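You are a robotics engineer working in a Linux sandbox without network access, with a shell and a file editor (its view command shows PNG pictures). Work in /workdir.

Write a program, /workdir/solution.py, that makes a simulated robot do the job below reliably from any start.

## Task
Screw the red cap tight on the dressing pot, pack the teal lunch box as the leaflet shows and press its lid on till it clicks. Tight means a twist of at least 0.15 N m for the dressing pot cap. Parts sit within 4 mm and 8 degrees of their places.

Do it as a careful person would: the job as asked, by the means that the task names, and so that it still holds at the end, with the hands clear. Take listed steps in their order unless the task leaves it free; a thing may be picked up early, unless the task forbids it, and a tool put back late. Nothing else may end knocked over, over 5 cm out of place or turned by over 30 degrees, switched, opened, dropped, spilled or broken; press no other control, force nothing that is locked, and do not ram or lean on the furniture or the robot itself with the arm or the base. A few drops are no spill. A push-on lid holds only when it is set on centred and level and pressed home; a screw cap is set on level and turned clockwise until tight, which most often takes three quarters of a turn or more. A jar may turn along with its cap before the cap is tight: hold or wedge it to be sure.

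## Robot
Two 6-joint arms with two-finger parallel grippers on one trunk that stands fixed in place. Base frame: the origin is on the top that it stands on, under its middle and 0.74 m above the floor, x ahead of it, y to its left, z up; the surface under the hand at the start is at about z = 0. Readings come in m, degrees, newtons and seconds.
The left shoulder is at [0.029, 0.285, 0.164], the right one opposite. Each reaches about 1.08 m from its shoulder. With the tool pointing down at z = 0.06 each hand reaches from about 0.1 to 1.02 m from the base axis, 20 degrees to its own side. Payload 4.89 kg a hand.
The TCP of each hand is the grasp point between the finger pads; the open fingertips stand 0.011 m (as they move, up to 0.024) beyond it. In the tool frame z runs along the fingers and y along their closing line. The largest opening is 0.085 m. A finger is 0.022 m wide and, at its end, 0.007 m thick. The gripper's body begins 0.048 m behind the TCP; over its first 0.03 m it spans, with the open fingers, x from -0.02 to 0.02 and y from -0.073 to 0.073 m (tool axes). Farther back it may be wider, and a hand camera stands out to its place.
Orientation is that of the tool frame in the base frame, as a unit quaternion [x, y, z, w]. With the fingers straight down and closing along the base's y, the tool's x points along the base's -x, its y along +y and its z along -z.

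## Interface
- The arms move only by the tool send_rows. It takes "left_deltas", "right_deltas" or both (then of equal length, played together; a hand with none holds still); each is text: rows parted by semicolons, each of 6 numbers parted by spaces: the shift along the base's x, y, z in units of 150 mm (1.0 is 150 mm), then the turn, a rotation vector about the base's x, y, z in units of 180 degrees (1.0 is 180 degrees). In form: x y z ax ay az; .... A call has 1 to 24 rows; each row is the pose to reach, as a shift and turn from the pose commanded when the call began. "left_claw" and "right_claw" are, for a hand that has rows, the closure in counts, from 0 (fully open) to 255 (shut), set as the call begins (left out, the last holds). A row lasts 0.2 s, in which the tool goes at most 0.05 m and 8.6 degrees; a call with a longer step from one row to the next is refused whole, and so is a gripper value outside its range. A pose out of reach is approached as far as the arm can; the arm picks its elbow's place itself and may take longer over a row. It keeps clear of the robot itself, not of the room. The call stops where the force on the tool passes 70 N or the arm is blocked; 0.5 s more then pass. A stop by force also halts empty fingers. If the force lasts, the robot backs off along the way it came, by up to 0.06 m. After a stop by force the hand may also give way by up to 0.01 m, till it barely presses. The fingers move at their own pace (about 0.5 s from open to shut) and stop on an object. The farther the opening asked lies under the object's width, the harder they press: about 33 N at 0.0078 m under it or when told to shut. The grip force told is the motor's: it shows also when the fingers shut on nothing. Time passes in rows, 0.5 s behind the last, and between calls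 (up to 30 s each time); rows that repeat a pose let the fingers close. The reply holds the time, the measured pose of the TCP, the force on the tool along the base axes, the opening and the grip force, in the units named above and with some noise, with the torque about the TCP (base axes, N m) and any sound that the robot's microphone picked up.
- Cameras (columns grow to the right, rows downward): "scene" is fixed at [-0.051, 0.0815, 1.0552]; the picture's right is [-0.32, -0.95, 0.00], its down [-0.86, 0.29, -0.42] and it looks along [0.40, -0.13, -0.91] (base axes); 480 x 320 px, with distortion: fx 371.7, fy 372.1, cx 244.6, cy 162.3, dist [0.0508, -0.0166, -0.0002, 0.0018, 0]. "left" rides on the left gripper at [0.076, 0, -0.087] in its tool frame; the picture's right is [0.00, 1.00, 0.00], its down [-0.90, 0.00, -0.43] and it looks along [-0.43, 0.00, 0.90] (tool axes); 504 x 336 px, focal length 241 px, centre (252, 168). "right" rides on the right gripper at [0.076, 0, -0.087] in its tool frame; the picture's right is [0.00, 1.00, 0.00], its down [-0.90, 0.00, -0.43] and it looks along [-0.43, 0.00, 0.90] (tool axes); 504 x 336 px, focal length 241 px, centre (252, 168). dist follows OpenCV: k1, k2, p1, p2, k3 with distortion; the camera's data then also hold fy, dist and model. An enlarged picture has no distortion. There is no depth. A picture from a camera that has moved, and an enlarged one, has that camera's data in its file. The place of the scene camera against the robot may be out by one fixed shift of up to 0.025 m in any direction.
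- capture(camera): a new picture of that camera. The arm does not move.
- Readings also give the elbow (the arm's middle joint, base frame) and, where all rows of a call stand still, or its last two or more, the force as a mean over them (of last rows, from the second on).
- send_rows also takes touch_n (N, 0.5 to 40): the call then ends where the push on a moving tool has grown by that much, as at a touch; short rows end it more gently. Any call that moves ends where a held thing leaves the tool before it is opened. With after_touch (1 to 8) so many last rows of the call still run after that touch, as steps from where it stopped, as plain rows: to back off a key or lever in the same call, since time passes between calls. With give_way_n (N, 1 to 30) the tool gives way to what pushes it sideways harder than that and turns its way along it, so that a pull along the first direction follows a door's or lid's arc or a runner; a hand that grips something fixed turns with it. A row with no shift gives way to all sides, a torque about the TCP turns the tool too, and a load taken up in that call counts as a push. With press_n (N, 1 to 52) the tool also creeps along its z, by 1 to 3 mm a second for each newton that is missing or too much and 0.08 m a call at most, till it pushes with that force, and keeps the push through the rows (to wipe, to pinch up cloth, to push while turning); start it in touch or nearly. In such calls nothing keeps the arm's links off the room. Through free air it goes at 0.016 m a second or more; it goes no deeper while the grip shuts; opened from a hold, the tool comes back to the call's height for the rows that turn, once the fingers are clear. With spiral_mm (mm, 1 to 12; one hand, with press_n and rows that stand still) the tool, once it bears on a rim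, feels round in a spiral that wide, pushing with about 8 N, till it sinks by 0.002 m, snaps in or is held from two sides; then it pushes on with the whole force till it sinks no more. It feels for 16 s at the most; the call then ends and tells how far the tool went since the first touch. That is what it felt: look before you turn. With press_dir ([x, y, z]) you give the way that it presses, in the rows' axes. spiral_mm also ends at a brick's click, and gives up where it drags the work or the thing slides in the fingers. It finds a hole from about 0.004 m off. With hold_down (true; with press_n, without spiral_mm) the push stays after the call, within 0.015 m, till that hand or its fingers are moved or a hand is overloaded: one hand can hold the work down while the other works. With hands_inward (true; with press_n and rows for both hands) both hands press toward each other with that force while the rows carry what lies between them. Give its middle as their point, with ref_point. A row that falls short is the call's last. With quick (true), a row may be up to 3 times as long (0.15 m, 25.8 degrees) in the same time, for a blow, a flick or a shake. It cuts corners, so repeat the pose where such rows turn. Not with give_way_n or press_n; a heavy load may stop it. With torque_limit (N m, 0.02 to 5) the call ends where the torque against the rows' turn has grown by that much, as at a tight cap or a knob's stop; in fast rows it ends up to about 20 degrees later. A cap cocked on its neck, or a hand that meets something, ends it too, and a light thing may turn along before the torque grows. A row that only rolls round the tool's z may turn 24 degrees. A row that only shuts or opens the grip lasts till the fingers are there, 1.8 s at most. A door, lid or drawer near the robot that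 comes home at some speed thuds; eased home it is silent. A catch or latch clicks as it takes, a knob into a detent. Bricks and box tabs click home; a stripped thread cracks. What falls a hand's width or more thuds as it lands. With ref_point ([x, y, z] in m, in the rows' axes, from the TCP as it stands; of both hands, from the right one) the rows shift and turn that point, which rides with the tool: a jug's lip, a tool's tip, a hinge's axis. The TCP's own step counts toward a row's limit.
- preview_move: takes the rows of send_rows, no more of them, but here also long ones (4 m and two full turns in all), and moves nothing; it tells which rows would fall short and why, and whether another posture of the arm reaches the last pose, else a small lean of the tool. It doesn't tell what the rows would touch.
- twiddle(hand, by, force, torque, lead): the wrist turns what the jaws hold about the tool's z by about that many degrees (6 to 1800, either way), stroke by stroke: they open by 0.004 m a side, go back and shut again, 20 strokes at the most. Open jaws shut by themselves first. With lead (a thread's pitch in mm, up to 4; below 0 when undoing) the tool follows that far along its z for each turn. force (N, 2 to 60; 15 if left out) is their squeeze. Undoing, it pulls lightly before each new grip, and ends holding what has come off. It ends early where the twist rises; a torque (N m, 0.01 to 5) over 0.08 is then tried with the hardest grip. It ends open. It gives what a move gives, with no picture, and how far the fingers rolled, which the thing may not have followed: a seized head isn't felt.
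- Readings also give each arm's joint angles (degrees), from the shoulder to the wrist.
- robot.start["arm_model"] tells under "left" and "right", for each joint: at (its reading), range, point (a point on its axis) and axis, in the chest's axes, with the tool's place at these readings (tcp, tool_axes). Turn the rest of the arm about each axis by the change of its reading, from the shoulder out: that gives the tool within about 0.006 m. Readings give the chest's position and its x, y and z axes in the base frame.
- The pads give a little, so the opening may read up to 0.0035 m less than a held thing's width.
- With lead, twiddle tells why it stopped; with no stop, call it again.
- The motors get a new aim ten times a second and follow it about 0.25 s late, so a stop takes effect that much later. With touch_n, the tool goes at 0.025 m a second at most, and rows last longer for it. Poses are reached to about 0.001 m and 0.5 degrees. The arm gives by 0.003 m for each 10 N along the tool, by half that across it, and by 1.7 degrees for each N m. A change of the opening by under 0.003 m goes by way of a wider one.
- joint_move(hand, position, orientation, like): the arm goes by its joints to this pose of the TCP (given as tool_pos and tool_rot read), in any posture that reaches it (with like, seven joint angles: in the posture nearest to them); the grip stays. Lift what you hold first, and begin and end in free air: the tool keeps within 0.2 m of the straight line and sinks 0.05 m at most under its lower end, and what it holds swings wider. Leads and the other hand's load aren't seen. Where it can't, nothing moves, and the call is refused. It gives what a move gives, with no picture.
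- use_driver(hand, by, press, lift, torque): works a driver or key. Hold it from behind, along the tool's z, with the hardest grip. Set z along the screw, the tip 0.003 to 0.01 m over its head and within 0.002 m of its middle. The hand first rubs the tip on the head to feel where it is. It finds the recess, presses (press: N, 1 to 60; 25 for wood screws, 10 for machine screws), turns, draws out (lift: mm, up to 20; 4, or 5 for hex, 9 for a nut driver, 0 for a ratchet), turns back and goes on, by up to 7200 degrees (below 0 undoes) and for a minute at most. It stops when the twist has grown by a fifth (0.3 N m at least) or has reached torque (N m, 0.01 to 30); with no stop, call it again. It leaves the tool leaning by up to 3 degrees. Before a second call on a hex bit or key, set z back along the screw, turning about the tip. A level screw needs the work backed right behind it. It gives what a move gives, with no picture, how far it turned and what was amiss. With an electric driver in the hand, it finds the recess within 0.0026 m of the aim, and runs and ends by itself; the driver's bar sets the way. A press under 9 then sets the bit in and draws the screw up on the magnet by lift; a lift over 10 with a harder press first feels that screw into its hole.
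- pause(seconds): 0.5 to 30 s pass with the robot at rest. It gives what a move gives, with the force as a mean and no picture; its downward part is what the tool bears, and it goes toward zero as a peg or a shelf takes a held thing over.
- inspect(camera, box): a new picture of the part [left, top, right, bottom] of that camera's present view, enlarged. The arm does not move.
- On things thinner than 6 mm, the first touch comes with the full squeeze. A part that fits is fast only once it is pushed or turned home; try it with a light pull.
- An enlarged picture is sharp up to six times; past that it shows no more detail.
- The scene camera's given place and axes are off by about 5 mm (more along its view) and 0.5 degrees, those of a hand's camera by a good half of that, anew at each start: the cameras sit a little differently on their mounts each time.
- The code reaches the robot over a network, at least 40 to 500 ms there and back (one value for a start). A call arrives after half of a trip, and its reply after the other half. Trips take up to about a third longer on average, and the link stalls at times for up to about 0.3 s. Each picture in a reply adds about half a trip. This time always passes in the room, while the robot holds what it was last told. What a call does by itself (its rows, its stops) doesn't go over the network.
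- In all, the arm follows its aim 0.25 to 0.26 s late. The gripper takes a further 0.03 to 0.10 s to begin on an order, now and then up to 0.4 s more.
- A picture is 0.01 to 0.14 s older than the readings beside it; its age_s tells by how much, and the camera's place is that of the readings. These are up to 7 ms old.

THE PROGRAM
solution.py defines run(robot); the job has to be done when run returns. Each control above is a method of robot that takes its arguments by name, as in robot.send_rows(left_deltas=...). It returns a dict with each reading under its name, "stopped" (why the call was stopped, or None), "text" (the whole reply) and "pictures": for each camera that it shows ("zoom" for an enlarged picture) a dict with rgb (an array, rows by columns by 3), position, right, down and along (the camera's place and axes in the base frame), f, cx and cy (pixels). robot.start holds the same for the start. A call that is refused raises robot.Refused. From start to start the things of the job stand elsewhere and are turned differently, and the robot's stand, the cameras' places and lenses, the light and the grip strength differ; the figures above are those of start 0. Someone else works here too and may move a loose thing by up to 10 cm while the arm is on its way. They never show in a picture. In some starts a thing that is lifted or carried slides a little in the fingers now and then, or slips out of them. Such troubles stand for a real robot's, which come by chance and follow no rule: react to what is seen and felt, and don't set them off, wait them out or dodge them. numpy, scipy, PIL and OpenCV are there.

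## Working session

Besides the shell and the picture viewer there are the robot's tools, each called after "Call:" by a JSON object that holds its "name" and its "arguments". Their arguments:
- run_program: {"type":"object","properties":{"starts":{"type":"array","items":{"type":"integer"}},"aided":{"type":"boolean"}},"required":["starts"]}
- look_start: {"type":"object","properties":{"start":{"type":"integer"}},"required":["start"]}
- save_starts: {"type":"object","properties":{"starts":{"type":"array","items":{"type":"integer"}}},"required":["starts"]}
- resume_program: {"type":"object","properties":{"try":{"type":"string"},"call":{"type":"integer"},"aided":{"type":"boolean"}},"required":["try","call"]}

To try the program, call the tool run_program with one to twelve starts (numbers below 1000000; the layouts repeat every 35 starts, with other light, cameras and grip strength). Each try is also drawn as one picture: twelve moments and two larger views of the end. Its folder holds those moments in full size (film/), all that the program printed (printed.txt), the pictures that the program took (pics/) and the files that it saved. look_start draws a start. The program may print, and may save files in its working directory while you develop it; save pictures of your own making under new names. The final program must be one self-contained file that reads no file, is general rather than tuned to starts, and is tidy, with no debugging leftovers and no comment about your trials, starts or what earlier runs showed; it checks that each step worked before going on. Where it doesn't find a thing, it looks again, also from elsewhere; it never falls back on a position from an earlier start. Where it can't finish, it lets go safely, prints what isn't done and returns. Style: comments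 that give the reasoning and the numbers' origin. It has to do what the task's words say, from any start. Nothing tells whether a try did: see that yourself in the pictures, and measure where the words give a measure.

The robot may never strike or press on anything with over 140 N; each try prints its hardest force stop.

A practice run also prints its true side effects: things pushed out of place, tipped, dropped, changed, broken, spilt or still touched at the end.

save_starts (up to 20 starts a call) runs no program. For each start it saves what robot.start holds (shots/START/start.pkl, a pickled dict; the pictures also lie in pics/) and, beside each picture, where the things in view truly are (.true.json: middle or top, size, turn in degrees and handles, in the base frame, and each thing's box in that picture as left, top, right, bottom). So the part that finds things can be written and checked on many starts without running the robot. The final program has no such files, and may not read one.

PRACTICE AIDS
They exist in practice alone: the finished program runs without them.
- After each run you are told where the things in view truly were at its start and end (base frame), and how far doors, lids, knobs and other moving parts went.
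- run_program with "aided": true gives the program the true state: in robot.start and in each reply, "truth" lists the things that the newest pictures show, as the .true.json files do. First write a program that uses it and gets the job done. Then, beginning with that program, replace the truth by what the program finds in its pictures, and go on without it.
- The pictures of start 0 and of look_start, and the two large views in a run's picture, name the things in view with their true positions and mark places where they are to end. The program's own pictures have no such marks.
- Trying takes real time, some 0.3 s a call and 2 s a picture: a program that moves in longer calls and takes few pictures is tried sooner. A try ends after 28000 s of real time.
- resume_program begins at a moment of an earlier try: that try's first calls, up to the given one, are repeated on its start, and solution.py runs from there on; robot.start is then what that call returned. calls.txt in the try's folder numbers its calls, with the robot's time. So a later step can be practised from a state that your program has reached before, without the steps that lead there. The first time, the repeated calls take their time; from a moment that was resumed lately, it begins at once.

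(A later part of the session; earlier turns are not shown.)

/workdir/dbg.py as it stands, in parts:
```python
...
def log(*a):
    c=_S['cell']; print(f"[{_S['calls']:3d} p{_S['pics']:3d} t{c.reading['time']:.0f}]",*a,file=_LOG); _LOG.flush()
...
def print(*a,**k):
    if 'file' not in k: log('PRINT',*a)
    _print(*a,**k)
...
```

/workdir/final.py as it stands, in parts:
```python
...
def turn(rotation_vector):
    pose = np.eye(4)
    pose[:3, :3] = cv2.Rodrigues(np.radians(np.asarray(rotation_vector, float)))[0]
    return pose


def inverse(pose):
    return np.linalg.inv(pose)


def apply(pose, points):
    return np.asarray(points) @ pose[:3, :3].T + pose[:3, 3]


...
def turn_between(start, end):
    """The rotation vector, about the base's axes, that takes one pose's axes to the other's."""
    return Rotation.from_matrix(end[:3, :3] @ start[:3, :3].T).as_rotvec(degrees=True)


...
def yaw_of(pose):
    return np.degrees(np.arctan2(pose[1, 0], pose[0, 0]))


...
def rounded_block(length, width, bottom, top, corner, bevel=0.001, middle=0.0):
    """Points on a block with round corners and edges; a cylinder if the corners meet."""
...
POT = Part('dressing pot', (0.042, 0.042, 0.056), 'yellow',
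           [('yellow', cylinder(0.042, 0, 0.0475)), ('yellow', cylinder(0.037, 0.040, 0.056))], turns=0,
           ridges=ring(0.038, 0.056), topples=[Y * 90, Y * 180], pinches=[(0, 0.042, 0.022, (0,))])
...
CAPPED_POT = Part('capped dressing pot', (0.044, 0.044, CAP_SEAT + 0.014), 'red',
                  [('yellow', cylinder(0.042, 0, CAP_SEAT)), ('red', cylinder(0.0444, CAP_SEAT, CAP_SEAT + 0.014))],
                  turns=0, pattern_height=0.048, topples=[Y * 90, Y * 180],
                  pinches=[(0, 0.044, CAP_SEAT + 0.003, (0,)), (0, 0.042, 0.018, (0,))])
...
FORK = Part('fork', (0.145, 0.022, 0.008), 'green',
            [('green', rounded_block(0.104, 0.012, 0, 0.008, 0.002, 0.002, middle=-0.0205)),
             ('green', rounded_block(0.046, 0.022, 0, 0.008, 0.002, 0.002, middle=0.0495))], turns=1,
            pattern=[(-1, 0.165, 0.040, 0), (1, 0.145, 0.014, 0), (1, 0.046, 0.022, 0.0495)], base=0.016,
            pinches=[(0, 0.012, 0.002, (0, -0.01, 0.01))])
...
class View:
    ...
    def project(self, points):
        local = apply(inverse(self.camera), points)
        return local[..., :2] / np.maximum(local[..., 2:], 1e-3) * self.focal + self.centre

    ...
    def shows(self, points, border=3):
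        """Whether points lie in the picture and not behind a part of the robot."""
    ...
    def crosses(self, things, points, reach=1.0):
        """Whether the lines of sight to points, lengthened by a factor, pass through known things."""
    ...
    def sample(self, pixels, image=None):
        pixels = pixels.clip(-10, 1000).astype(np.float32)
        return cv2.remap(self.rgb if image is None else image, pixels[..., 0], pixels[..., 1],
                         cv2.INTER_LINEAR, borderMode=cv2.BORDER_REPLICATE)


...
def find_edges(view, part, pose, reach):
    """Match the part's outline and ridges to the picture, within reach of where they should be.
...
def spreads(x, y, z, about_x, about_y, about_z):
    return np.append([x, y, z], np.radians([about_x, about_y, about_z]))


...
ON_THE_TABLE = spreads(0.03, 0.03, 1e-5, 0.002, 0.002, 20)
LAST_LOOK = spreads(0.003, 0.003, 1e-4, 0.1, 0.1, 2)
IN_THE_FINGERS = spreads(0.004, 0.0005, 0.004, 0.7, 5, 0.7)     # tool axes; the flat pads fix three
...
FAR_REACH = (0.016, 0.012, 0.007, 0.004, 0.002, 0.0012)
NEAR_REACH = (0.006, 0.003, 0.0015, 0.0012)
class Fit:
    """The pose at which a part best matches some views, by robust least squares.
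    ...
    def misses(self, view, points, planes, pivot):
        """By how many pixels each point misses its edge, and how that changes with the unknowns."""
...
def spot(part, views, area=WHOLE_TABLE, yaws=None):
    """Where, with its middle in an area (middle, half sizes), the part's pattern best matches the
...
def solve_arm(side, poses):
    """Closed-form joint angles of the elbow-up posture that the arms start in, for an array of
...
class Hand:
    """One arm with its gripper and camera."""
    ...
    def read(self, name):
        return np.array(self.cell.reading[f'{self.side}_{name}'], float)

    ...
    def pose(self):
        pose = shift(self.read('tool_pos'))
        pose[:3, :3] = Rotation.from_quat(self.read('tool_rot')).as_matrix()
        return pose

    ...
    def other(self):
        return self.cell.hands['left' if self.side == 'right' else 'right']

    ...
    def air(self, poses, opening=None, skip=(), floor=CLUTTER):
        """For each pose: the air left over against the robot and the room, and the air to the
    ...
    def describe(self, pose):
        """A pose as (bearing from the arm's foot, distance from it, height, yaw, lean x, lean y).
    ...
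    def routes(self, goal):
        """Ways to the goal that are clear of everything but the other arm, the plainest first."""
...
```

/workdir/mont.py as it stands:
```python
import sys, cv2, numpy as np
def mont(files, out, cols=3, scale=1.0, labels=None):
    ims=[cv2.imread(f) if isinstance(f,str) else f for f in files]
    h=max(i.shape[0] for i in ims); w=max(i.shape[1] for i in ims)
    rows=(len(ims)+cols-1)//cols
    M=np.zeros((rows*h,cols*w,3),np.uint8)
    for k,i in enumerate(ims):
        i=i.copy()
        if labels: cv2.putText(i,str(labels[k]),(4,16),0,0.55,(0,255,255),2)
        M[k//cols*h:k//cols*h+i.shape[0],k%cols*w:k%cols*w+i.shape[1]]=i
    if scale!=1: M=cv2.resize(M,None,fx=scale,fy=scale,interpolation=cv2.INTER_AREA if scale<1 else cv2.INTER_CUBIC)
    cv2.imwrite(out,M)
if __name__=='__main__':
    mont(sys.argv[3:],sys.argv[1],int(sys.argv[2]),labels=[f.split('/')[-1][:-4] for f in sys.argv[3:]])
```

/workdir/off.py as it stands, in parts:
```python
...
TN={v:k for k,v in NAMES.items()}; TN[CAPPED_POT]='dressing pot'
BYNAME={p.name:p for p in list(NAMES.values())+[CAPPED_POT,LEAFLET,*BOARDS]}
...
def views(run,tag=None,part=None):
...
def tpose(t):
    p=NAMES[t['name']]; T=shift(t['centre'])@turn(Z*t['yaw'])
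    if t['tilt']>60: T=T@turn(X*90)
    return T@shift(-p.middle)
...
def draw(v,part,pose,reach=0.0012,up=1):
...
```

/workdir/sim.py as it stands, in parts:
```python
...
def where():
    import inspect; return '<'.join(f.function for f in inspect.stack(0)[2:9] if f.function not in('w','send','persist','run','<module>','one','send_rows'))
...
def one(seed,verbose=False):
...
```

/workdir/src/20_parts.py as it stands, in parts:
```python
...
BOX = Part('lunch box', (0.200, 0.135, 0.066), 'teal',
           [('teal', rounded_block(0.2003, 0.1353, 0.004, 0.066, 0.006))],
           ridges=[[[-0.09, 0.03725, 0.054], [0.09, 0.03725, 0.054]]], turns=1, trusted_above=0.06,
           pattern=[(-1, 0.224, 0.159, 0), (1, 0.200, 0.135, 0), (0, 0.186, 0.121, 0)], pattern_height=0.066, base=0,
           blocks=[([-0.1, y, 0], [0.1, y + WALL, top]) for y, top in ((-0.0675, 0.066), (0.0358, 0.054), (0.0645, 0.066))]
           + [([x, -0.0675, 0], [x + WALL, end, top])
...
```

```bash
cd /workdir; export OMP_NUM_THREADS=1 OPENBLAS_NUM_THREADS=1; sed -i 's/rounded_block(0.2003, 0.1353, 0.004, 0.066, 0.006)/rounded_block(0.200, 0.135, 0.004, 0.065, 0.006)/' src/20_parts.py
cat >> off.py <<'E'
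def recal(V):
    """recompute the mounts from the last calibration views"""
    out={}
    for side in('right','left'):
        W=[v for v in V if v.tag=='calibrate' and v.side==side][-5:]; W=W[1:]; h=W[0].hand; t=W[-1].truth['teal lunch box']
        h.mount=np.eye(4); f=Fit(BOX,W,tpose(t),ON_THE_TABLE,hand=h); out[side]=(f,W,h)
    return out
E
cat > t_cal3.py <<'E'
exec(open('off.py').read())
for r in sorted(glob.glob('runs/019*')+glob.glob('runs/020*')):
    try: V=views(r)
    except Exception as e: print(r,e); continue
    if not any(v.tag=='pack' for v in V): continue
    R=recal(V)
    for side,(f,W,h) in R.items():
        t=W[-1].truth['teal lunch box']
        M=[v for v in V if v.side==side and v.tag in('pack','look_into_box') and np.abs(np.array(v.truth['teal lunch box']['centre'])-t['centre']).max()<0.0005]
        m0=h.mount.copy()
        if not M: continue
        for v in M:
            if v.tag=='pack':
                g=Fit(BOX,[v],f.pose,ON_THE_TABLE/10,FAR_REACH[2:]); g2=Fit(BOX,[v],f.pose,spreads(.003,.003,.002,.002,.002,2),FAR_REACH[2:])
                print('    ',v.id,v.load,round(g.share,2),g.tried,((g.pose[:3,3]-f.pose[:3,3])*1000).round(1),'| z free',round(g2.share,2),((g2.pose[:3,3]-f.pose[:3,3])*1000).round(1))
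        g=Fit(BOX,W+M,f.pose,ON_THE_TABLE,NEAR_REACH,hand=h); d=inverse(m0)@h.mount
        print(r[5:],side,len(M),'err',((apply(f.pose,BOX.middle)-t['centre'])*1000).round(1),'mount',(m0[:3,3]*1000).round(1),'change',(d[:3,3]*1000).round(1),turn_between(np.eye(4),d).round(2),round(g.share,2))
E
python t_cal3.py
```

```text
     62 ice brick 0.45 [77] [-0.3 -0.7  0. ] | z free 0.92 [-0.1 -0.9  1.4]
     80 capped dressing pot 0.68 [69] [-1.6 -1.2  0. ] | z free 0.8 [-0.  -0.3  1.2]
020_start10 right 5 err [0.  0.1 0. ] mount [-0.5  1.2  1.1] change [-1.5 -1.3  0.9] [-0.17  0.27 -0.13] 0.86
     71 salad tub 0.58 [33] [-0.8 -0.5 -0. ] | z free 0.61 [-0.7 -0.5 -0.1]
     89 chickpea tub 0.76 [78] [0.5 1.1 0. ] | z free 0.74 [0.3 1.1 0.4]
     98 fork 0.88 [40] [-0.1 -0.3  0. ] | z free 0.88 [-0.  -0.1  0.2]
020_start10 left 10 err [0.3 0.  0. ] mount [-0.9 -0.7  8.4] change [-1.   0.3  0.2] [ 0.06  0.23 -0.23] 0.89
     68 ice brick 0.66 [80] [0.8 0.3 0. ] | z free 0.98 [ 0.5 -0.   1.1]
020_start2 right 1 err [-0.3 -0.3 -0. ] mount [ 0.9 -1.1 -1.6] change [ 0.8 -0.8  0.3] [-0.11 -0.11 -0.04] 0.92
     89 salad tub 0.82 [122] [0.2 0.2 0. ] | z free 0.84 [0.1 0.3 0.4]
     98 capped dressing pot 0.94 [68] [0.3 0.7 0. ] | z free 0.9 [ 0.3 -0.1  0.8]
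020_start2 left 10 err [-0.2 -0.7  0. ] mount [-0.2 -0.1  2.2] change [0.2 0.1 0.4] [ 0.04 -0.06 -0.12] 0.87
     91 capped dressing pot 0.78 [67] [-1.2 -0.7  0. ] | z free 0.91 [ 0.  -0.1  1. ]
020_start5 right 3 err [ 0.2 -0.1  0. ] mount [ 2.8 -2.3  0.8] change [-0.  -0.   0.3] [ 0.02 -0.03  0.13] 0.95
     73 ice brick 0.71 [80] [-0.  -0.6  0. ] | z free 0.9 [-0.2 -0.6  0.4]
     82 salad tub 0.85 [122] [0.6 1.1 0. ] | z free 0.95 [-0.8  0.7  1.7]
020_start5 left 4 err [-0.  -0.2 -0. ] mount [ 1.8 -1.3 -2.2] change [-0.6  1.   1. ] [0.22 0.05 0.12] 0.95
```

```bash
cd /workdir; export OMP_NUM_THREADS=1 OPENBLAS_NUM_THREADS=1; cat > t_cal4.py <<'E'
exec(open('off.py').read())
D=[]
for r in ['runs/020_start10','runs/020_start2','runs/020_start5']:
    V=views(r); R=recal(V)
    for side,(f,W,h) in R.items():
        t=W[-1].truth['teal lunch box']
        M=[v for v in V if v.side==side and v.tag=='pack' and np.abs(np.array(v.truth['teal lunch box']['centre'])-t['centre']).max()<0.0005]
        L=[v for v in V if v.side==side and v.tag=='measure_load' and v.load in('ice brick','salad tub','lid','cap','fork','chickpea tub','capped dressing pot')]
        if M: D.append((f.pose,W,M,h,h.mount.copy(),L))
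for d,top,bev in eval(sys.argv[1]):
    BOX.pieces=[('teal',rounded_block(.2+d/1000,.135+d/1000,.004,top/1000,.006,bev/1000))]
    rms=[];dz=[];mz=[];Z_=[]
    for pose,W,M,h,m0,L in D:
        h.mount=m0.copy(); f=Fit(BOX,W,pose,ON_THE_TABLE,NEAR_REACH,hand=h); m1=h.mount.copy()
        for v in L:
            p=BYNAME[v.load]; g=v.things[p]; F=Fit(p,[v],g,IN_THE_FINGERS*[1,1,1,1,1,1],FAR_REACH[2:],v.pose); t=v.truth.get(TN[p])
            if F.share>0.6 and p not in(FORK,): Z_.append((p.name,(apply(F.pose,POT.middle if p is CAPPED_POT else p.middle)-t['centre'])[2]*1000))
        g=Fit(BOX,W+M,f.pose,ON_THE_TABLE,NEAR_REACH,hand=h); dz.append((inverse(m1)@h.mount)[2,3]*1000); mz.append(m1[2,3]*1000)
        e=np.concatenate([g.misses(v,*find_edges(v,BOX,g.pose,0.0012)[:2],g.pose)[1] for v in W+M]); rms.append(np.mean(np.minimum(e**2,1)))
    print(d,top,bev,'cost %.3f'%np.mean(rms),'dz close %.2f'%np.mean(dz),'mount z %.2f'%np.mean(mz),{n:round(np.median([z for k,z in Z_ if k==n]),1) for n in sorted({k for k,_ in Z_})},flush=True)
E
python t_cal4.py "[(d,t,1) for d in(-0.8,-0.4,0,0.4) for t in(65,66)]" > v/a.txt & python t_cal4.py "[(d,t,b) for d in(-0.4,0,0.4) for t,b in((66,2),(67,1),(66,0.2))]"; wait; cat v/a.txt
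```

```text
-0.4 66 2 cost 0.199 dz close 0.27 mount z 2.07 {'cap': np.float64(-1.4), 'capped dressing pot': np.float64(-1.0), 'chickpea tub': np.float64(-1.6), 'ice brick': np.float64(-1.5), 'lid': np.float64(-0.7), 'salad tub': np.float64(-1.9)}
-0.4 67 1 cost 0.211 dz close 0.24 mount z 0.30 {'cap': np.float64(0.2), 'capped dressing pot': np.float64(0.3), 'chickpea tub': np.float64(0.0), 'ice brick': np.float64(0.2), 'lid': np.float64(1.0), 'salad tub': np.float64(0.0)}
-0.4 66 0.2 cost 0.202 dz close 0.37 mount z 0.48 {'cap': np.float64(0.0), 'capped dressing pot': np.float64(0.2), 'chickpea tub': np.float64(-0.1), 'ice brick': np.float64(0.0), 'lid': np.float64(0.9), 'salad tub': np.float64(-0.1)}
0 66 2 cost 0.202 dz close 0.37 mount z 1.43 {'cap': np.float64(-0.9), 'capped dressing pot': np.float64(-0.6), 'chickpea tub': np.float64(-1.0), 'ice brick': np.float64(-0.9), 'lid': np.float64(-0.1), 'salad tub': np.float64(-1.2)}
0 67 1 cost 0.220 dz close 0.36 mount z -0.33 {'cap': np.float64(0.8), 'capped dressing pot': np.float64(0.7), 'chickpea tub': np.float64(0.7), 'ice brick': np.float64(0.8), 'lid': np.float64(1.6), 'salad tub': np.float64(0.7)}
0 66 0.2 cost 0.222 dz close 0.50 mount z -0.17 {'cap': np.float64(0.6), 'capped dressing pot': np.float64(0.6), 'chickpea tub': np.float64(0.5), 'ice brick': np.float64(0.6), 'lid': np.float64(1.5), 'salad tub': np.float64(0.5)}
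0.4 66 2 cost 0.209 dz close 0.52 mount z 0.77 {'cap': np.float64(-0.3), 'capped dressing pot': np.float64(-0.1), 'chickpea tub': np.float64(-0.4), 'ice brick': np.float64(-0.2), 'lid': np.float64(0.5), 'salad tub': np.float64(-0.5)}
0.4 67 1 cost 0.248 dz close 0.45 mount z -0.95 {'cap': np.float64(1.4), 'capped dressing pot': np.float64(1.3), 'chickpea tub': np.float64(1.2), 'ice brick': np.float64(1.4), 'lid': np.float64(2.1), 'salad tub': np.float64(1.4)}
0.4 66 0.2 cost 0.249 dz close 0.52 mount z -0.78 {'cap': np.float64(1.2), 'capped dressing pot': np.float64(1.2), 'chickpea tub': np.float64(1.1), 'ice brick': np.float64(1.2), 'lid': np.float64(1.9), 'salad tub': np.float64(1.2)}
-0.8 65 1 cost 0.211 dz close 0.25 mount z 2.73 {'cap': np.float64(-2.0), 'capped dressing pot': np.float64(-1.6), 'chickpea tub': np.float64(-2.2), 'ice brick': np.float64(-2.1), 'lid': np.float64(-1.3), 'salad tub': np.float64(-2.5)}
-0.8 66 1 cost 0.194 dz close 0.18 mount z 1.83 {'cap': np.float64(-1.2), 'capped dressing pot': np.float64(-0.7), 'chickpea tub': np.float64(-1.3), 'ice brick': np.float64(-1.3), 'lid': np.float64(-0.5), 'salad tub': np.float64(-1.6)}
-0.4 65 1 cost 0.201 dz close 0.37 mount z 2.09 {'cap': np.float64(-1.5), 'capped dressing pot': np.float64(-1.0), 'chickpea tub': np.float64(-1.6), 'ice brick': np.float64(-1.5), 'lid': np.float64(-0.7), 'salad tub': np.float64(-1.9)}
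-0.4 66 1 cost 0.199 dz close 0.33 mount z 1.18 {'cap': np.float64(-0.6), 'capped dressing pot': np.float64(-0.4), 'chickpea tub': np.float64(-0.8), 'ice brick': np.float64(-0.7), 'lid': np.float64(0.2), 'salad tub': np.float64(-0.9)}
0 65 1 cost 0.203 dz close 0.46 mount z 1.45 {'cap': np.float64(-0.9), 'capped dressing pot': np.float64(-0.6), 'chickpea tub': np.float64(-1.0), 'ice brick': np.float64(-0.9), 'lid': np.float64(-0.1), 'salad tub': np.float64(-1.2)}
0 66 1 cost 0.205 dz close 0.47 mount z 0.53 {'cap': np.float64(-0.1), 'capped dressing pot': np.float64(0.1), 'chickpea tub': np.float64(-0.1), 'ice brick': np.float64(-0.0), 'lid': np.float64(0.8), 'salad tub': np.float64(-0.2)}
0.4 65 1 cost 0.220 dz close 0.54 mount z 0.80 {'cap': np.float64(-0.3), 'capped dressing pot': np.float64(-0.1), 'chickpea tub': np.float64(-0.4), 'ice brick': np.float64(-0.3), 'lid': np.float64(0.5), 'salad tub': np.float64(-0.6)}
0.4 66 1 cost 0.229 dz close 0.57 mount z -0.10 {'cap': np.float64(0.6), 'capped dressing pot': np.float64(0.6), 'chickpea tub': np.float64(0.5), 'ice brick': np.float64(0.6), 'lid': np.float64(1.4), 'salad tub': np.float64(0.4)}
```

```bash
cd /workdir; export OMP_NUM_THREADS=1 OPENBLAS_NUM_THREADS=1; sed -i 's/rounded_block(0.200, 0.135, 0.004, 0.065, 0.006)/rounded_block(0.200, 0.135, 0.004, 0.066, 0.006)/' src/20_parts.py
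cat > t_low.py <<'E'
# single-view checks (last look, in hand) over all runs: lists the low shares
exec(open('off.py').read())
import os
ims=[];lab=[];S={}
for r in sys.argv[2:] or sorted(glob.glob('runs/019*')+glob.glob('runs/020*')):
    if not os.path.exists(r+'/views.pkl'): continue
    V=views(r)
    if r<'runs/021':
        try: recal(V)
        except Exception: continue
    for v in V:
        if v.tag=='measure_load': p=BYNAME[v.load]; sp=IN_THE_FINGERS
        elif v.tag=='pick' and v.part: p=BYNAME[v.part]; sp=LAST_LOOK
        else: continue
        if p not in v.things: continue
        F=Fit(p,[v],v.things[p],sp,FAR_REACH[2:],v.pose if v.tag!='pick' else None); t=v.truth.get(TN[p])
        e=(apply(F.pose,POT.middle if p is CAPPED_POT else p.middle)-t['centre'])*1000
        if np.abs(e).max()<8: S.setdefault((p.name,v.tag),[]).append([F.share,*np.abs(e)])
        if F.share<float(sys.argv[1]): print(r[5:],v.id+1,v.tag,p.name,round(F.share,2),F.tried,e.round(1)); ims.append(draw(v,p,F.pose)); lab.append(f'{r[-7:]} {v.id+1} {F.share:.2f}')
for k,a in sorted(S.items()): a=np.array(a); print(k,len(a),'share',a[:,0].min().round(2),np.median(a[:,0]).round(2),'err',np.median(a[:,1:],0).round(1),a[:,1:].max(0).round(1))
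if ims: mont(ims[:12],'v/m.png',4,0.8,lab)
E
python t_low.py 0.6
python - <<'E'
exec(open('off.py').read())
v=views('020_start0')[46]; hsv=cv2.cvtColor(v.rgb,cv2.COLOR_RGB2HSV); print(v.gains)
for y in(150,185,215,245):
    print(y,' '.join(f'{h:.0f}/{s:.2f}/{w:.0f}' for h,s,w in hsv[y,178:215:4]))
E
```

```text
020_start0 47 pick dressing pot 0.38 [162] [ 0.5 -0.5  1.2]
020_start0 52 pick dressing pot 0.36 [163] [ 0.2 -0.5  2. ]
020_start0 64 measure_load dressing pot 0.53 [102] [-0.1  0.3  1.3]
020_start10 106 pick lid 0.09 [125] [ -1.7 -33.7   0. ]
020_start3 155 measure_load chickpea tub 0.28 [138] [ 0.4 -0.1  1.2]
020_start3 156 measure_load chickpea tub 0.27 [138] [ 0.4 -0.1  1.1]
020_start3 162 measure_load chickpea tub 0.3 [137] [0.3 0.6 0.1]
020_start3 163 measure_load chickpea tub 0.29 [138] [ 0.6 -0.3  0.3]
020_start4 230 measure_load dressing pot 0.02 [120] [-2.6  1.6  5.6]
020_start4 231 measure_load dressing pot 0.02 [120] [-2.6  1.6  5.6]
020_start5 100 measure_load chickpea tub 0.57 [148] [0.1 0.7 0.3]
('cap', 'measure_load') 20 share 0.66 0.84 err [0.4 0.6 0.7] [0.7 1.3 2.1]
('cap', 'pick') 14 share 0.81 0.97 err [0.5 0.3 0. ] [1.2 1.2 0.5]
('capped dressing pot', 'measure_load') 25 share 0.62 0.82 err [0.4 0.4 0.5] [1.4 1.2 1.3]
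('capped dressing pot', 'pick') 17 share 0.78 0.91 err [0.2 0.4 0. ] [1.2 1.5 0. ]
('chickpea tub', 'measure_load') 10 share 0.27 0.61 err [0.4 0.5 0.5] [0.7 0.9 1.3]
('chickpea tub', 'pick') 8 share 0.78 0.83 err [0.4 0.5 0. ] [1.  1.3 0. ]
('dressing pot', 'measure_load') 5 share 0.02 0.53 err [0.3 0.6 1.3] [2.6 1.6 5.6]
('dressing pot', 'pick') 6 share 0.36 0.75 err [0.4 0.5 0.8] [1.2 1.6 3.3]
('fork', 'measure_load') 5 share 0.73 0.74 err [0.4 0.4 2.2] [1.3 3.1 2.6]
('fork', 'pick') 9 share 0.82 0.9 err [0.3 0.2 1.1] [0.9 0.7 1.8]
('ice brick', 'measure_load') 14 share 0.95 0.99 err [0.6 0.4 1.3] [1.1 1.  2.3]
('ice brick', 'pick') 6 share 0.82 0.92 err [0.5 0.7 0. ] [1.  1.5 0.5]
('lid', 'measure_load') 2 share 0.7 0.78 err [1.1 0.4 0.9] [1.4 0.5 1.3]
('lid', 'pick') 2 share 0.96 0.98 err [0.8 0.7 0. ] [1.1 1.1 0. ]
('salad tub', 'measure_load') 4 share 0.82 0.88 err [0.3 0.1 0.9] [1.4 1.4 1.7]
('salad tub', 'pick') 4 share 0.61 0.88 err [0.4 0.7 0. ] [0.8 0.7 0. ]
[1.0714949 1.        1.002875 ]
150 31/0.28/156 32/0.29/151 29/0.32/135 30/0.77/91 34/0.88/91 37/0.97/53 38/0.93/33 31/0.94/16 33/0.97/16 31/0.92/21
185 29/0.25/62 31/0.26/63 30/0.26/64 35/0.69/83 35/0.87/75 36/0.80/86 41/0.69/118 39/0.75/118 38/0.84/105 38/0.85/94
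215 227/0.05/242 222/0.05/241 225/0.04/241 228/0.04/242 252/0.02/236 42/0.50/129 43/0.58/136 43/0.53/146 44/0.48/154 44/0.50/157
245 234/0.04/243 238/0.04/243 240/0.04/243 242/0.04/242 238/0.04/243 237/0.04/243 238/0.04/243 35/0.06/230 45/0.42/183 45/0.38/195
```

View /workdir/v/m.png

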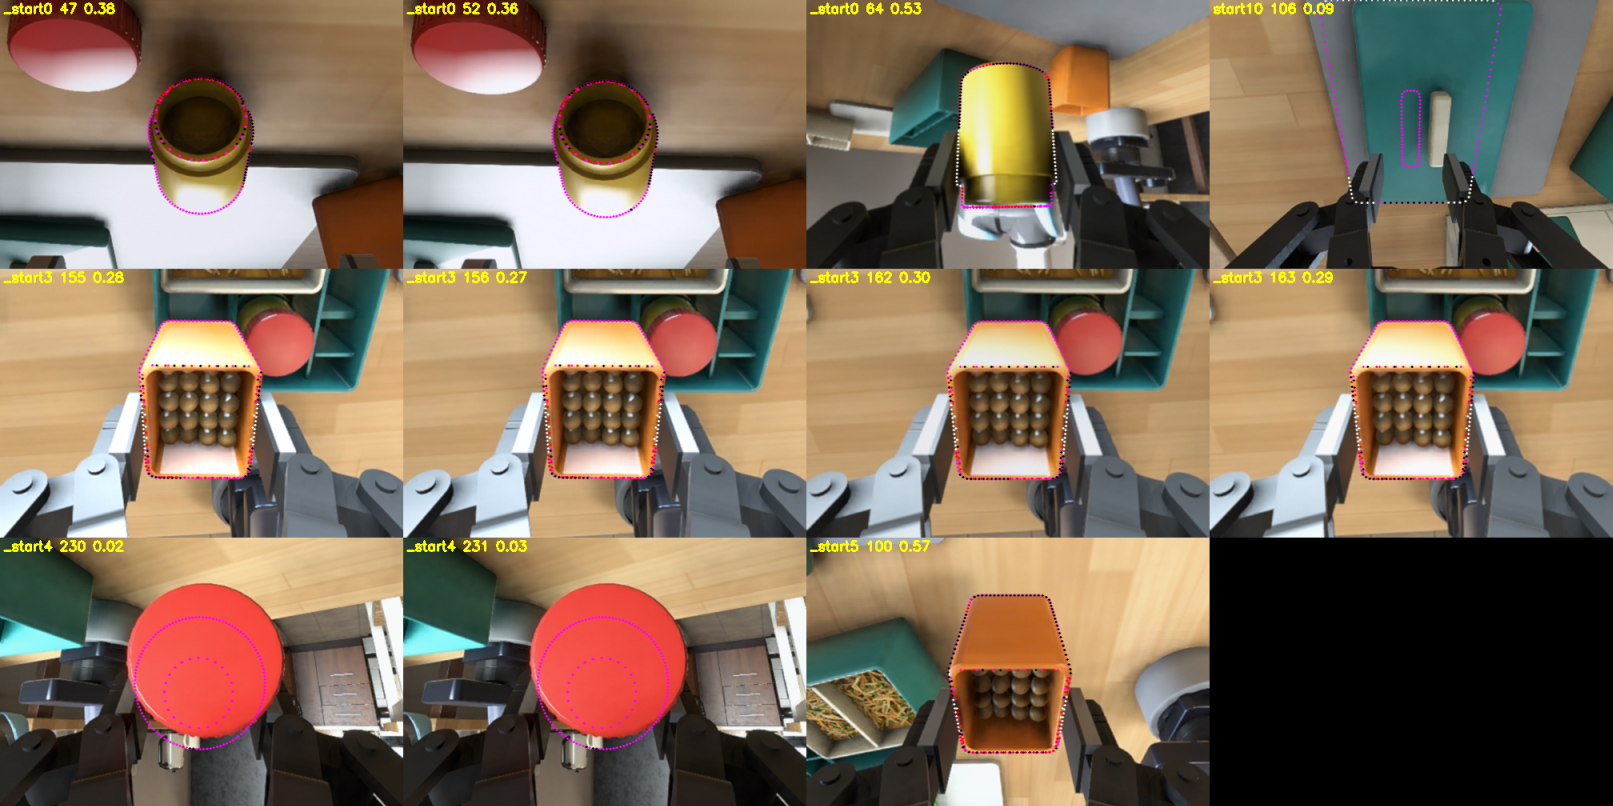

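```bash
cd /workdir; for r in runs/019* runs/020*; do grep -n -B3 -A2 "slipped" $r/log.txt | sed -E 's/ +/ /g' | cut -c1-170 | sed "s|^|${r#runs/} |"; done | head -50; grep -h "in hand" runs/019*/log.txt runs/020*/log.txt | sed -E 's/ +/ /g; s/\[ /[/g' | awk -F'moved' '{split($2,a,/[][ ]+/); if (a[2]^2+a[3]^2+a[4]^2>12) print}' | cut -c1-170 | head -20
```

```text
020_start5 15-[ 91 p 51 t134] feel False off [0.8 1.1 0.3] last fit cap at [ 104. -289. 7.] err [0.3 0.2 0. ] tilt 0.0/0 dyaw 0.0 sh [1.] n [120] doubt 0.2
020_start5 16-[ 93 p 51 t137] pick grip 0.0441 20.2
020_start5 17-[ 96 p 51 t145] r {} [ 472.2 -468. 114.9] j6 -156.6 F [0.1, 0.3, -0.3] T [0.02, 0.02, 0.03] 0.0 row 14 (right hand): the held thing left the tool; the commanded pose i
020_start5 18:[ 96 p 51 t148] PRINT Setback: the cap slipped out of the fingers.
020_start5 19-[103 p 55 t156] examine dressing pot at [ 164. -157. 28.] err [0.3 0.4 0. ] tilt 0.0/0 dyaw -0.0 sh [0.96 0.92] n [160 168] doubt 0.3
020_start5 20-[103 p 55 t156] stand_pot right (np.int64(50), 160)
[334 p116 t532] in hand fork at [423. 123. 96.] err [0.1 3.2 2.6] tilt 0.1/0 dyaw 0.1 moved [2.9 0.1 -2.4] [-0. 0. 0.1] sh [0.78] [74]
[120 p 61 t183] in hand cap at [164. -158. 118.] err [-0.1 0.1 -0.1] tilt 2.2/0 dyaw 0.0 moved [0.2 0.2 -6.3] [0. -2.4 0. ] sh [0.91] [89]
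[128 p 63 t190] in hand cap at [164. -156. 116.] err [0.2 0.3 0.5] tilt 0.5/3 dyaw 0.0 moved [-0.1 0.1 -4.1] [0. 0.5 0. ] sh [0.9] [84]
[314 p106 t511] in hand chickpea tub at [429. -14. 122.] err [0.2 0.9 0.4] tilt 0.6/0 dyaw -0.6 moved [-0.4 0.3 -7. ] [-0.1 0.8 -0. ] sh [0.75, 0.76, 0.75, 0.76, 0.76, 0.
```

```bash
cd /workdir; export OMP_NUM_THREADS=1 OPENBLAS_NUM_THREADS=1; (for s in 7 54 59 64 17; do python sim.py $s $((s+1)) | head -1; done > v/a.txt) & for s in 34 44 68 70 79; do python sim.py $s $((s+1)) | head -1; done; wait; cat v/a.txt
```

```text
34 ok 328s cpu 20 ['1x reloc cap', '1x !there is no clear way for the right hand. @cap_pot>screw_cap_on>fetch>relocate>relocate>go']
44 ok 311s cpu 29 ['2x !there is no clear way for the right hand. @pack>fetch_for_box>fetch>pick>go']
68 FAIL 729s cpu 109 ['1x reloc cap', '20x reloc chickpea tub', '4x !the chickpea tub cannot be taken squarely. @pack>fetch_for_box>fetch', '1x !there is no clear way for the right hand. @pack>fetch_for_box>fetch>relocate>relocate>go', '1x !there is no clear way for the right hand. @recover>set_aside>go', '1x Not done: pack the chickpea tub, pack the fork, press the lid on.']
70 ok 349s cpu 33 ['1x reloc cap', '1x reloc chickpea tub', '1x !there is no clear way for the right hand. @pack>fetch_for_box>fetch>relocate>relocate>go']
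79 ok 323s cpu 32 ['1x reloc cap', '1x !there is no clear way for the right hand. @cap_pot>screw_cap_on>fetch>relocate>relocate>go', '2x !there is no clear way for the right hand. @recover>set_aside>go']
7 FAIL 244s cpu 176 ['4x !there is no clear way for the right hand. @cap_pot>tighten_cap>set_aside>go', '5x !there is no clear way for the right hand. @recover>set_aside>go', '1x Not done: screw the cap tight, pack the ice brick, pack the salad tub, pack the capped dressing pot, pack the chickpea tub, pack t']
54 FAIL 16s cpu 19 ['1x reloc dressing pot', '1x !there is no clear way for the right hand. @cap_pot>screw_cap_on>stand_pot>relocate>relocate>go', '11x !there is no clear way for the right hand. @recover>set_aside>go', '1x Not done: screw the cap tight, pack the ice brick, pack the salad tub, pack the capped dressing pot, pack the chickpea tub, pack t']
59 ok 397s cpu 41 ['3x reloc dressing pot', '1x !there is no clear way for the right hand. @cap_pot>screw_cap_on>stand_pot>relocate>relocate>go', '3x !there is no clear way for the right hand. @recover>set_aside>go']
64 ok 416s cpu 102 ['2x reloc dressing pot', '1x reloc cap', '1x !there is no clear way for the right hand. @cap_pot>tighten_cap>set_aside>go', '2x !there is no clear way for the right hand. @recover>set_aside>go']
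17 ok 350s cpu 35 ['1x reloc dressing pot', '2x reloc cap', '1x !there is no clear way for the right hand. @cap_pot>screw_cap_on>fetch>relocate>relocate>pick>go']Exception ignored on flushing sys.stdout:
BrokenPipeError: [Errno 32] Broken pipe
Exception ignored on flushing sys.stdout:
BrokenPipeError: [Errno 32] Broken pipe
Exception ignored on flushing sys.stdout:
BrokenPipeError: [Errno 32] Broken pipe
Exception ignored on flushing sys.stdout:
BrokenPipeError: [Errno 32] Broken pipe
Exception ignored on flushing sys.stdout:
BrokenPipeError: [Errno 32] Broken pipe
Exception ignored on flushing sys.stdout:
BrokenPipeError: [Errno 32] Broken pipe
Exception ignored on flushing sys.stdout:
BrokenPipeError: [Errno 32] Broken pipe
```

```bash
cd /workdir; export OMP_NUM_THREADS=1 OPENBLAS_NUM_THREADS=1; cat > t_way.py <<'E'
import sys; seeds=sys.argv[1:]; sys.argv=sys.argv[:1]
exec(open('sim.py').read()); import builtins
_go=Hand.go
class Stop(Exception): pass
def go(s,goal,then=(),other_stays=False):
    try: _go(s,goal,then,other_stays)
    except NoWay:
        if 'look_from' in where() or 'bring' in where(): raise
        J=solve_arm(s.side,np.array([s.pose,goal]))[0].round(0); n=len(list(s.routes(goal)))
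        builtins.print(where(),s.side,'routes',n,'\n  from',s.describe(s.pose).round(2),J[0],'\n  to  ',s.describe(goal).round(2),J[1],np.round(s.air(np.array([s.pose,goal])),3).ravel(),'other',s.other.describe(s.other.pose).round(2)); raise Stop
Hand.go=go
for s in seeds:
    builtins.print('seed',s)
    try: one(int(s))
    except Stop: pass
E
python t_way.py 7 54 34 44 17 > v/a.txt & python t_way.py 59 64 70 79 68; wait; cat v/a.txt
```

```text
seed 59
relocate<relocate<stand_pot<screw_cap_on<cap_pot right routes 0 
  from [102.08   0.16   0.12 -80.25   0.   -30.  ] [ 72. -29. 143.  87. 103. 156.] 
  to   [ 67.     0.31   0.12 150.     0.   -30.  ] [  19.  -20.  140.  100.   68. -135.] [0.015 0.076 0.022 0.022] other [-34.7    0.32   0.38   0.     0.    -0.  ]
seed 64
set_aside<tighten_cap<cap_pot right routes 20 
  from [62.35  0.59  0.26 10.    0.   -0.  ] [ 49.  13.  88. 101.  90.  39.] 
  to   [ 80.64   0.61   0.16 -60.     0.    -0.  ] [ 68.  20.  95. 114.  90. 128.] [0.082 0.064 0.124 0.022] other [-35.17   0.43   0.21  40.     0.    90.  ]
seed 70
relocate<relocate<fetch<fetch_for_box<pack right routes 0 
  from [ 45.33   0.15   0.14  69.9  -13.53  41.73] [ 41. -22. 142.  86. 120. -20.] 
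  to   [ 46.36   0.45   0.13 180.     0.    45.  ] [  45.    7.  143.  186.  120. -145.] [0.013 0.045 0.022 0.022] other [-20.     0.4    0.25   0.    -0.    -0.  ]
seed 79
relocate<relocate<fetch<screw_cap_on<cap_pot right routes 0 
  from [  83.06    0.17    0.12 -118.44    0.    -30.  ] [ 46. -26. 142.  87.  97. 167.] 
  to   [ 59.53   0.33   0.12 180.     0.   -30.  ] [  25.   -5.  128.   96.   78. -158.] [0.026 0.096 0.022 0.022] other [-34.7    0.32   0.38   0.     0.    -0.  ]
seed 68
relocate<relocate<fetch<fetch_for_box<pack right routes 0 
  from [ 49.54   0.45   0.16 150.     0.    45.  ] [ 54.   6. 127. 139. 135. -98.] 
  to   [79.78  0.61  0.16 30.   -0.   45.  ] [59. 39. 66. 64. 70. 21.] [0.026 0.096 0.022 0.022] other [-20.     0.4    0.25  -0.     0.     0.  ]
seed 7
set_aside<tighten_cap<cap_pot right routes 16 
  from [65.88  0.56  0.26 10.   -0.   -0.  ] [ 52.   9.  93. 102.  90.  42.] 
  to   [84.42  0.62  0.16  0.   -0.   -0.  ] [ 72.  20.  94. 114.  90.  72.] [0.082 0.08  0.124 0.022] other [-40.47   0.4    0.21  40.     0.    90.  ]
seed 54
relocate<relocate<stand_pot<screw_cap_on<cap_pot right routes 0 
  from [ 16.1    0.2    0.12 -47.71  -0.    45.  ] [-38. -15. 138.  78.  83.   7.] 
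  to   [ -24.3     0.32    0.13 -150.      0.    -45.  ] [-24.   2. 124.  96. 125. 136.] [-0.014  0.039  0.022  0.022] other [-34.7    0.32   0.38   0.     0.    -0.  ]
seed 34
relocate<relocate<fetch<screw_cap_on<cap_pot right routes 0 
  from [  21.43    0.16    0.12 -168.25    3.21  -33.59] [ -7. -23. 141.  86. 103. 165.] 
  to   [ 36.66   0.36   0.11 120.     0.   -45.  ] [ -11.   -5.  134.   96.   58. -141.] [0.031 0.115 0.022 0.022] other [-34.7    0.32   0.38   0.     0.    -0.  ]
seed 44
pick<fetch<fetch_for_box<pack right routes 8 
  from [  8.44   0.31   0.21 -80.    -0.    90.  ] [-48.  13. 121.  44.  58.   0.] 
  to   [85.34  0.62  0.11 96.26 -8.33  0.5 ] [ 76.  24.  98. 125.  98. -20.] [0.059 0.05  0.095 0.022] other [-71.12   0.27   0.14 120.    -0.   -30.  ]
seed 17
pick<relocate<relocate<fetch<screw_cap_on<cap_pot right routes 0 
  from [ 56.26   0.23   0.12 160.    -0.   -30.  ] [   4.  -27.  142.   87.   78. -159.] 
  to   [  62.68    0.25    0.11 -131.7    -0.    -15.  ] [ 34. -22. 142. 105.  94. 166.] [0.021 0.078 0.034 0.022] other [-34.7    0.32   0.38   0.     0.    -0.  ]
```

```bash
cd /workdir; grep -n "move_box\|PRINT\|examine lunch box\|pick .*cost\|calibrate" runs/020_start3/log.txt | sed -E 's/ +/ /g; s/\[ /[/g' | cut -c1-130 | sed -n 1,22p; grep -h "truly" runs/020_start3/*.txt | head -2 | cut -c1-200; cut -c1-260 v/starts.txt | head -3; sed -n 340,346p runs/020_start2/calls.txt | cut -c1-120
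```

```text
1:[19 p 9 t40] calibrate right lunch box at [189. 54. 33.] err [0.4 0.5 -0. ] tilt 0.0/0 dyaw 179.9 sh [0.72 0.81 0.61 0.7 ] n [16
2:[29 p 14 t58] calibrate left lunch box at [189. 54. 33.] err [0.1 0. -0. ] tilt 0.0/0 dyaw 179.7 sh [0.72 0.71 0.54 0.71] n [165
13:[85 p 50 t130] pick cap right cost -1.3 lean 0 open 0.068 tool yaw 88 goal [0.134 -0.155 0. ]
33:[155 p 60 t254] pick ice brick right cost -6.2 lean 0 open 0.079 tool yaw 76 goal [0.222 0.065 0.004]
37:[176 p 67 t291] examine lunch box at [233. 4. 33.] err [0.2 -0.9 0. ] tilt 0.0/0 dyaw 0.0 sh [1. 0.99] n [119 164] doubt 0.6
39:[187 p 73 t311] examine lunch box at [233. 5. 33.] err [0.4 -0.5 0. ] tilt 0.0/0 dyaw -0.0 sh [0.84 0.99] n [121 158] doubt 0.6
41:[198 p 79 t331] examine lunch box at [234. 5. 33.] err [0.8 -0.4 0. ] tilt 0.0/0 dyaw -0.1 sh [0.88 0.84] n [121 161] doubt 0.6
43:[209 p 85 t353] examine lunch box at [234. 5. 33.] err [0.5 -0.5 0. ] tilt 0.0/0 dyaw -0.1 sh [0.88 0.88] n [121 160] doubt 0.6
44:[209 p 85 t353] PRINT Setback: the ice brick does not go into its cell.
50:[224 p 90 t375] pick ice brick right cost -13.6 lean 0 open 0.079 tool yaw 0 goal [0.267 0.016 0.004]
54:[245 p 97 t413] examine lunch box at [234. 5. 33.] err [0.9 -0.5 -0. ] tilt 0.0/0 dyaw -0.0 sh [0.83 0.84] n [160 123] doubt 0.
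56:[256 p103 t432] examine lunch box at [233. 4. 33.] err [0.2 -0.5 0. ] tilt 0.0/0 dyaw -0.0 sh [0.79 0.98] n [98 165] doubt 0.7
58:[268 p109 t453] examine lunch box at [233. 5. 33.] err [0.2 -0.1 0. ] tilt 0.0/0 dyaw -0.1 sh [0.88 0.98] n [121 165] doubt 0.5
60:[280 p115 t473] examine lunch box at [233. 5. 33.] err [0.1 -0.4 0. ] tilt 0.0/0 dyaw -0.0 sh [0.8 0.97] n [98 165] doubt 0.7
61:[280 p115 t473] PRINT Setback: the ice brick does not go into its cell.
67:[294 p120 t495] pick ice brick right cost -18.4 lean 0 open 0.063 tool yaw -90 goal [0.266 0.016 0.004]
71:[308 p123 t521] move_box at [231. 4. 33.] err [-2. -1.3 0. ] tilt 0.0/0 dyaw 0.1
73:[319 p125 t538] move_box at [234. 4. 33.] err [1.2 -1.1 0. ] tilt 0.0/0 dyaw 0.0
76:[325 p129 t546] pick salad tub left cost -8.4 lean 0 open 0.028 tool yaw -99 goal [0.267 0.015 0.02 ]
80:[339 p132 t571] move_box at [233. 5. 33.] err [0.3 -0.4 0. ] tilt 0.0/0 dyaw 0.0
83:[350 p134 t588] move_box at [234. 4. 33.] err [1.1 -0.5 0. ] tilt 0.0/0 dyaw -0.1
86:[356 p138 t594] pick capped dressing pot left cost -7.6 lean 0 open 0.068 tool yaw 39 goal [0.167 -0.001 0.004]
0 [0.5335, 0.1745, 0.3058] [0.5901, -0.2966, 0.2907] [-0.0, -0.0001, 0.1641] [-0.05  0.08  1.06]
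     teal lunch box [0.278, 0.027, 0.033] [0.2, 0.135, 0.066] -94.0 0
     ice brick [0.169, 0.275, 0.015] [0.11, 0.055, 0.016] 69.0 8
340 536.6 s send_rows
341 537.8 s send_rows
342 539.2 s send_rows
343 539.3 s inspect
344 543.7 s send_rows
345 543.8 s capture
346 546.1 s send_rows
```

```bash
cd /workdir; export OMP_NUM_THREADS=1 OPENBLAS_NUM_THREADS=1; python - <<'E'
exec(open('off.py').read())
V=views('020_start3'); C=[v for v in V if v.tag=='calibrate']; W=C[1:5]; h=W[0].hand
h.mount=np.eye(4); box=W[0].things[BOX]; t=W[0].truth['teal lunch box']; print(t['centre'],t['yaw'])
b=spot(BOX,[C[0]],(box[:2,3],[.13,.13]))[0][1]; print(b[:3,3],yaw_of(b)); ims=[]
for yaw in(0,180):
    h.mount=np.eye(4); f=Fit(BOX,W,b@turn(Z*yaw),ON_THE_TABLE,hand=h); print(yaw_of(f.pose),f.pose[:3,3],f.shares,h.mount[:3,3]); ims+=[draw(v,BOX,f.pose) for v in W]
mont(ims,'v/m.png',4,0.8)
E
```

```text
[0.189, 0.054, 0.033] 175.0
[0.1875 0.05   0.    ] 174.0
174.8473300097403 [ 0.1893311   0.05423242 -0.00000004] [0.98181818 0.975      0.98360656 0.94545455] [-0.00274669 -0.00169921 -0.00318055]
-5.110333982725975 [ 0.18937395  0.05444019 -0.00000005] [0.71515152 0.80625    0.6147541  0.7030303 ] [-0.00252868 -0.00167866 -0.0032513 ]
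```

View /workdir/v/m.png

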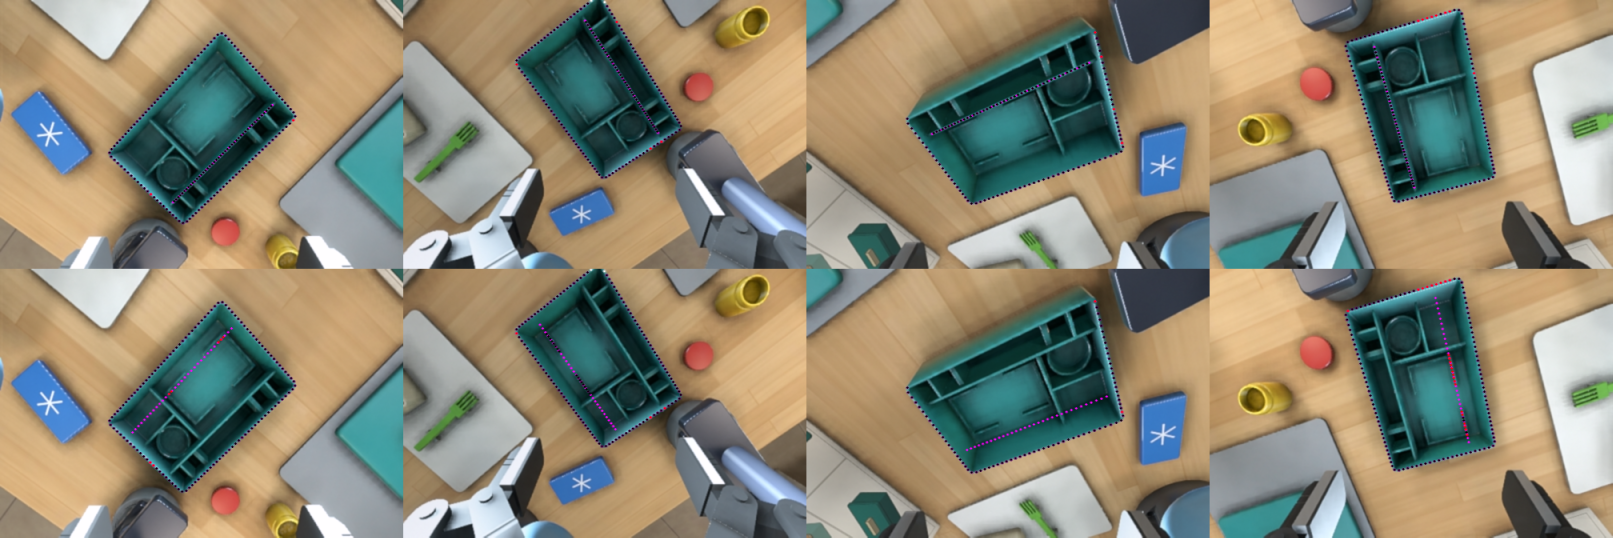

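```bash
cd /workdir; export OMP_NUM_THREADS=1 OPENBLAS_NUM_THREADS=1; python - <<'E'
exec(open('off.py').read())
D=[]
for r in sorted(glob.glob('runs/020*')+glob.glob('runs/018*')):
    try: R=recal(views(r))
    except Exception as e: continue
    for f,W,h in R.values():
        if f.share>0.9: D+=[(v,f.pose) for v in W]
print(len(D))
def volume(A,line):
    """mean ridge contrast of lines line(a,z)"""
    zs=np.arange(6,62,2)/1000; out=np.zeros((len(zs),len(A))); n=np.zeros_like(out)
    for v,T in D:
        v.things[BOX]=T; L=np.log(v.rgb[...,1]+2*v.rgb[...,2]+30)
        for i,z in enumerate(zs):
            P=apply(T,np.array([line(a,z) for a in A])); ok=(v.shows(P.reshape(-1,3))&~v.crosses({BOX},P.reshape(-1,3)+Z*0.003)).reshape(P.shape[:2])
            s=v.sample(v.project(P),L); c=s-(np.roll(s,6,0)+np.roll(s,-6,0))/2
            out[i]+=(c*ok).sum(1); n[i]+=ok.sum(1)
    return zs,out/(n+30)
def peaks(A,zs,o,k):
    o=o.copy()
    for _ in range(k):
        i,j=np.unravel_index(o.argmax(),o.shape); print('   at',round(A[j]*1000,1),'z',round(zs[i]*1000),'c',round(o[i,j],2)); o[:,np.abs(A-A[j])<0.007]=-9
A=np.arange(-0.095,0.095,0.0005)
for name,ys in(('channel',(0.043,0.06)),('main',(-0.06,0.03))):
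    print(name); zs,o=volume(A,lambda a,z:[[a,y,z] for y in np.linspace(*ys,5)]); peaks(A,zs,o,5)
A=np.arange(-0.062,0.062,0.0005)
for name,xs in(('small',(0.04,0.09)),('ice',(-0.085,-0.07))):
    print(name); zs,o=volume(A,lambda a,z:[[x,a,z] for x in np.linspace(*xs,5)]); peaks(A,zs,o,4)
E
```

```text
116
channel
   at 76.5 z 56 c 1.13
   at -76.5 z 56 c 1.08
   at 53.0 z 46 c 0.68
   at 83.5 z 30 c 0.66
   at -83.5 z 30 c 0.62
main
   at 34.5 z 36 c 0.62
   at -95.0 z 28 c 0.32
   at 26.0 z 10 c 0.24
   at 44.0 z 20 c 0.19
   at -88.0 z 18 c 0.14
small
   at -14.5 z 36 c 0.79
   at 37.0 z 54 c 0.74
   at -62.0 z 60 c 0.32
   at -7.0 z 32 c 0.13
ice
   at 37.0 z 54 c 0.75
   at -62.0 z 54 c 0.36
   at 15.5 z 12 c 0.34
   at -45.0 z 12 c 0.28
```

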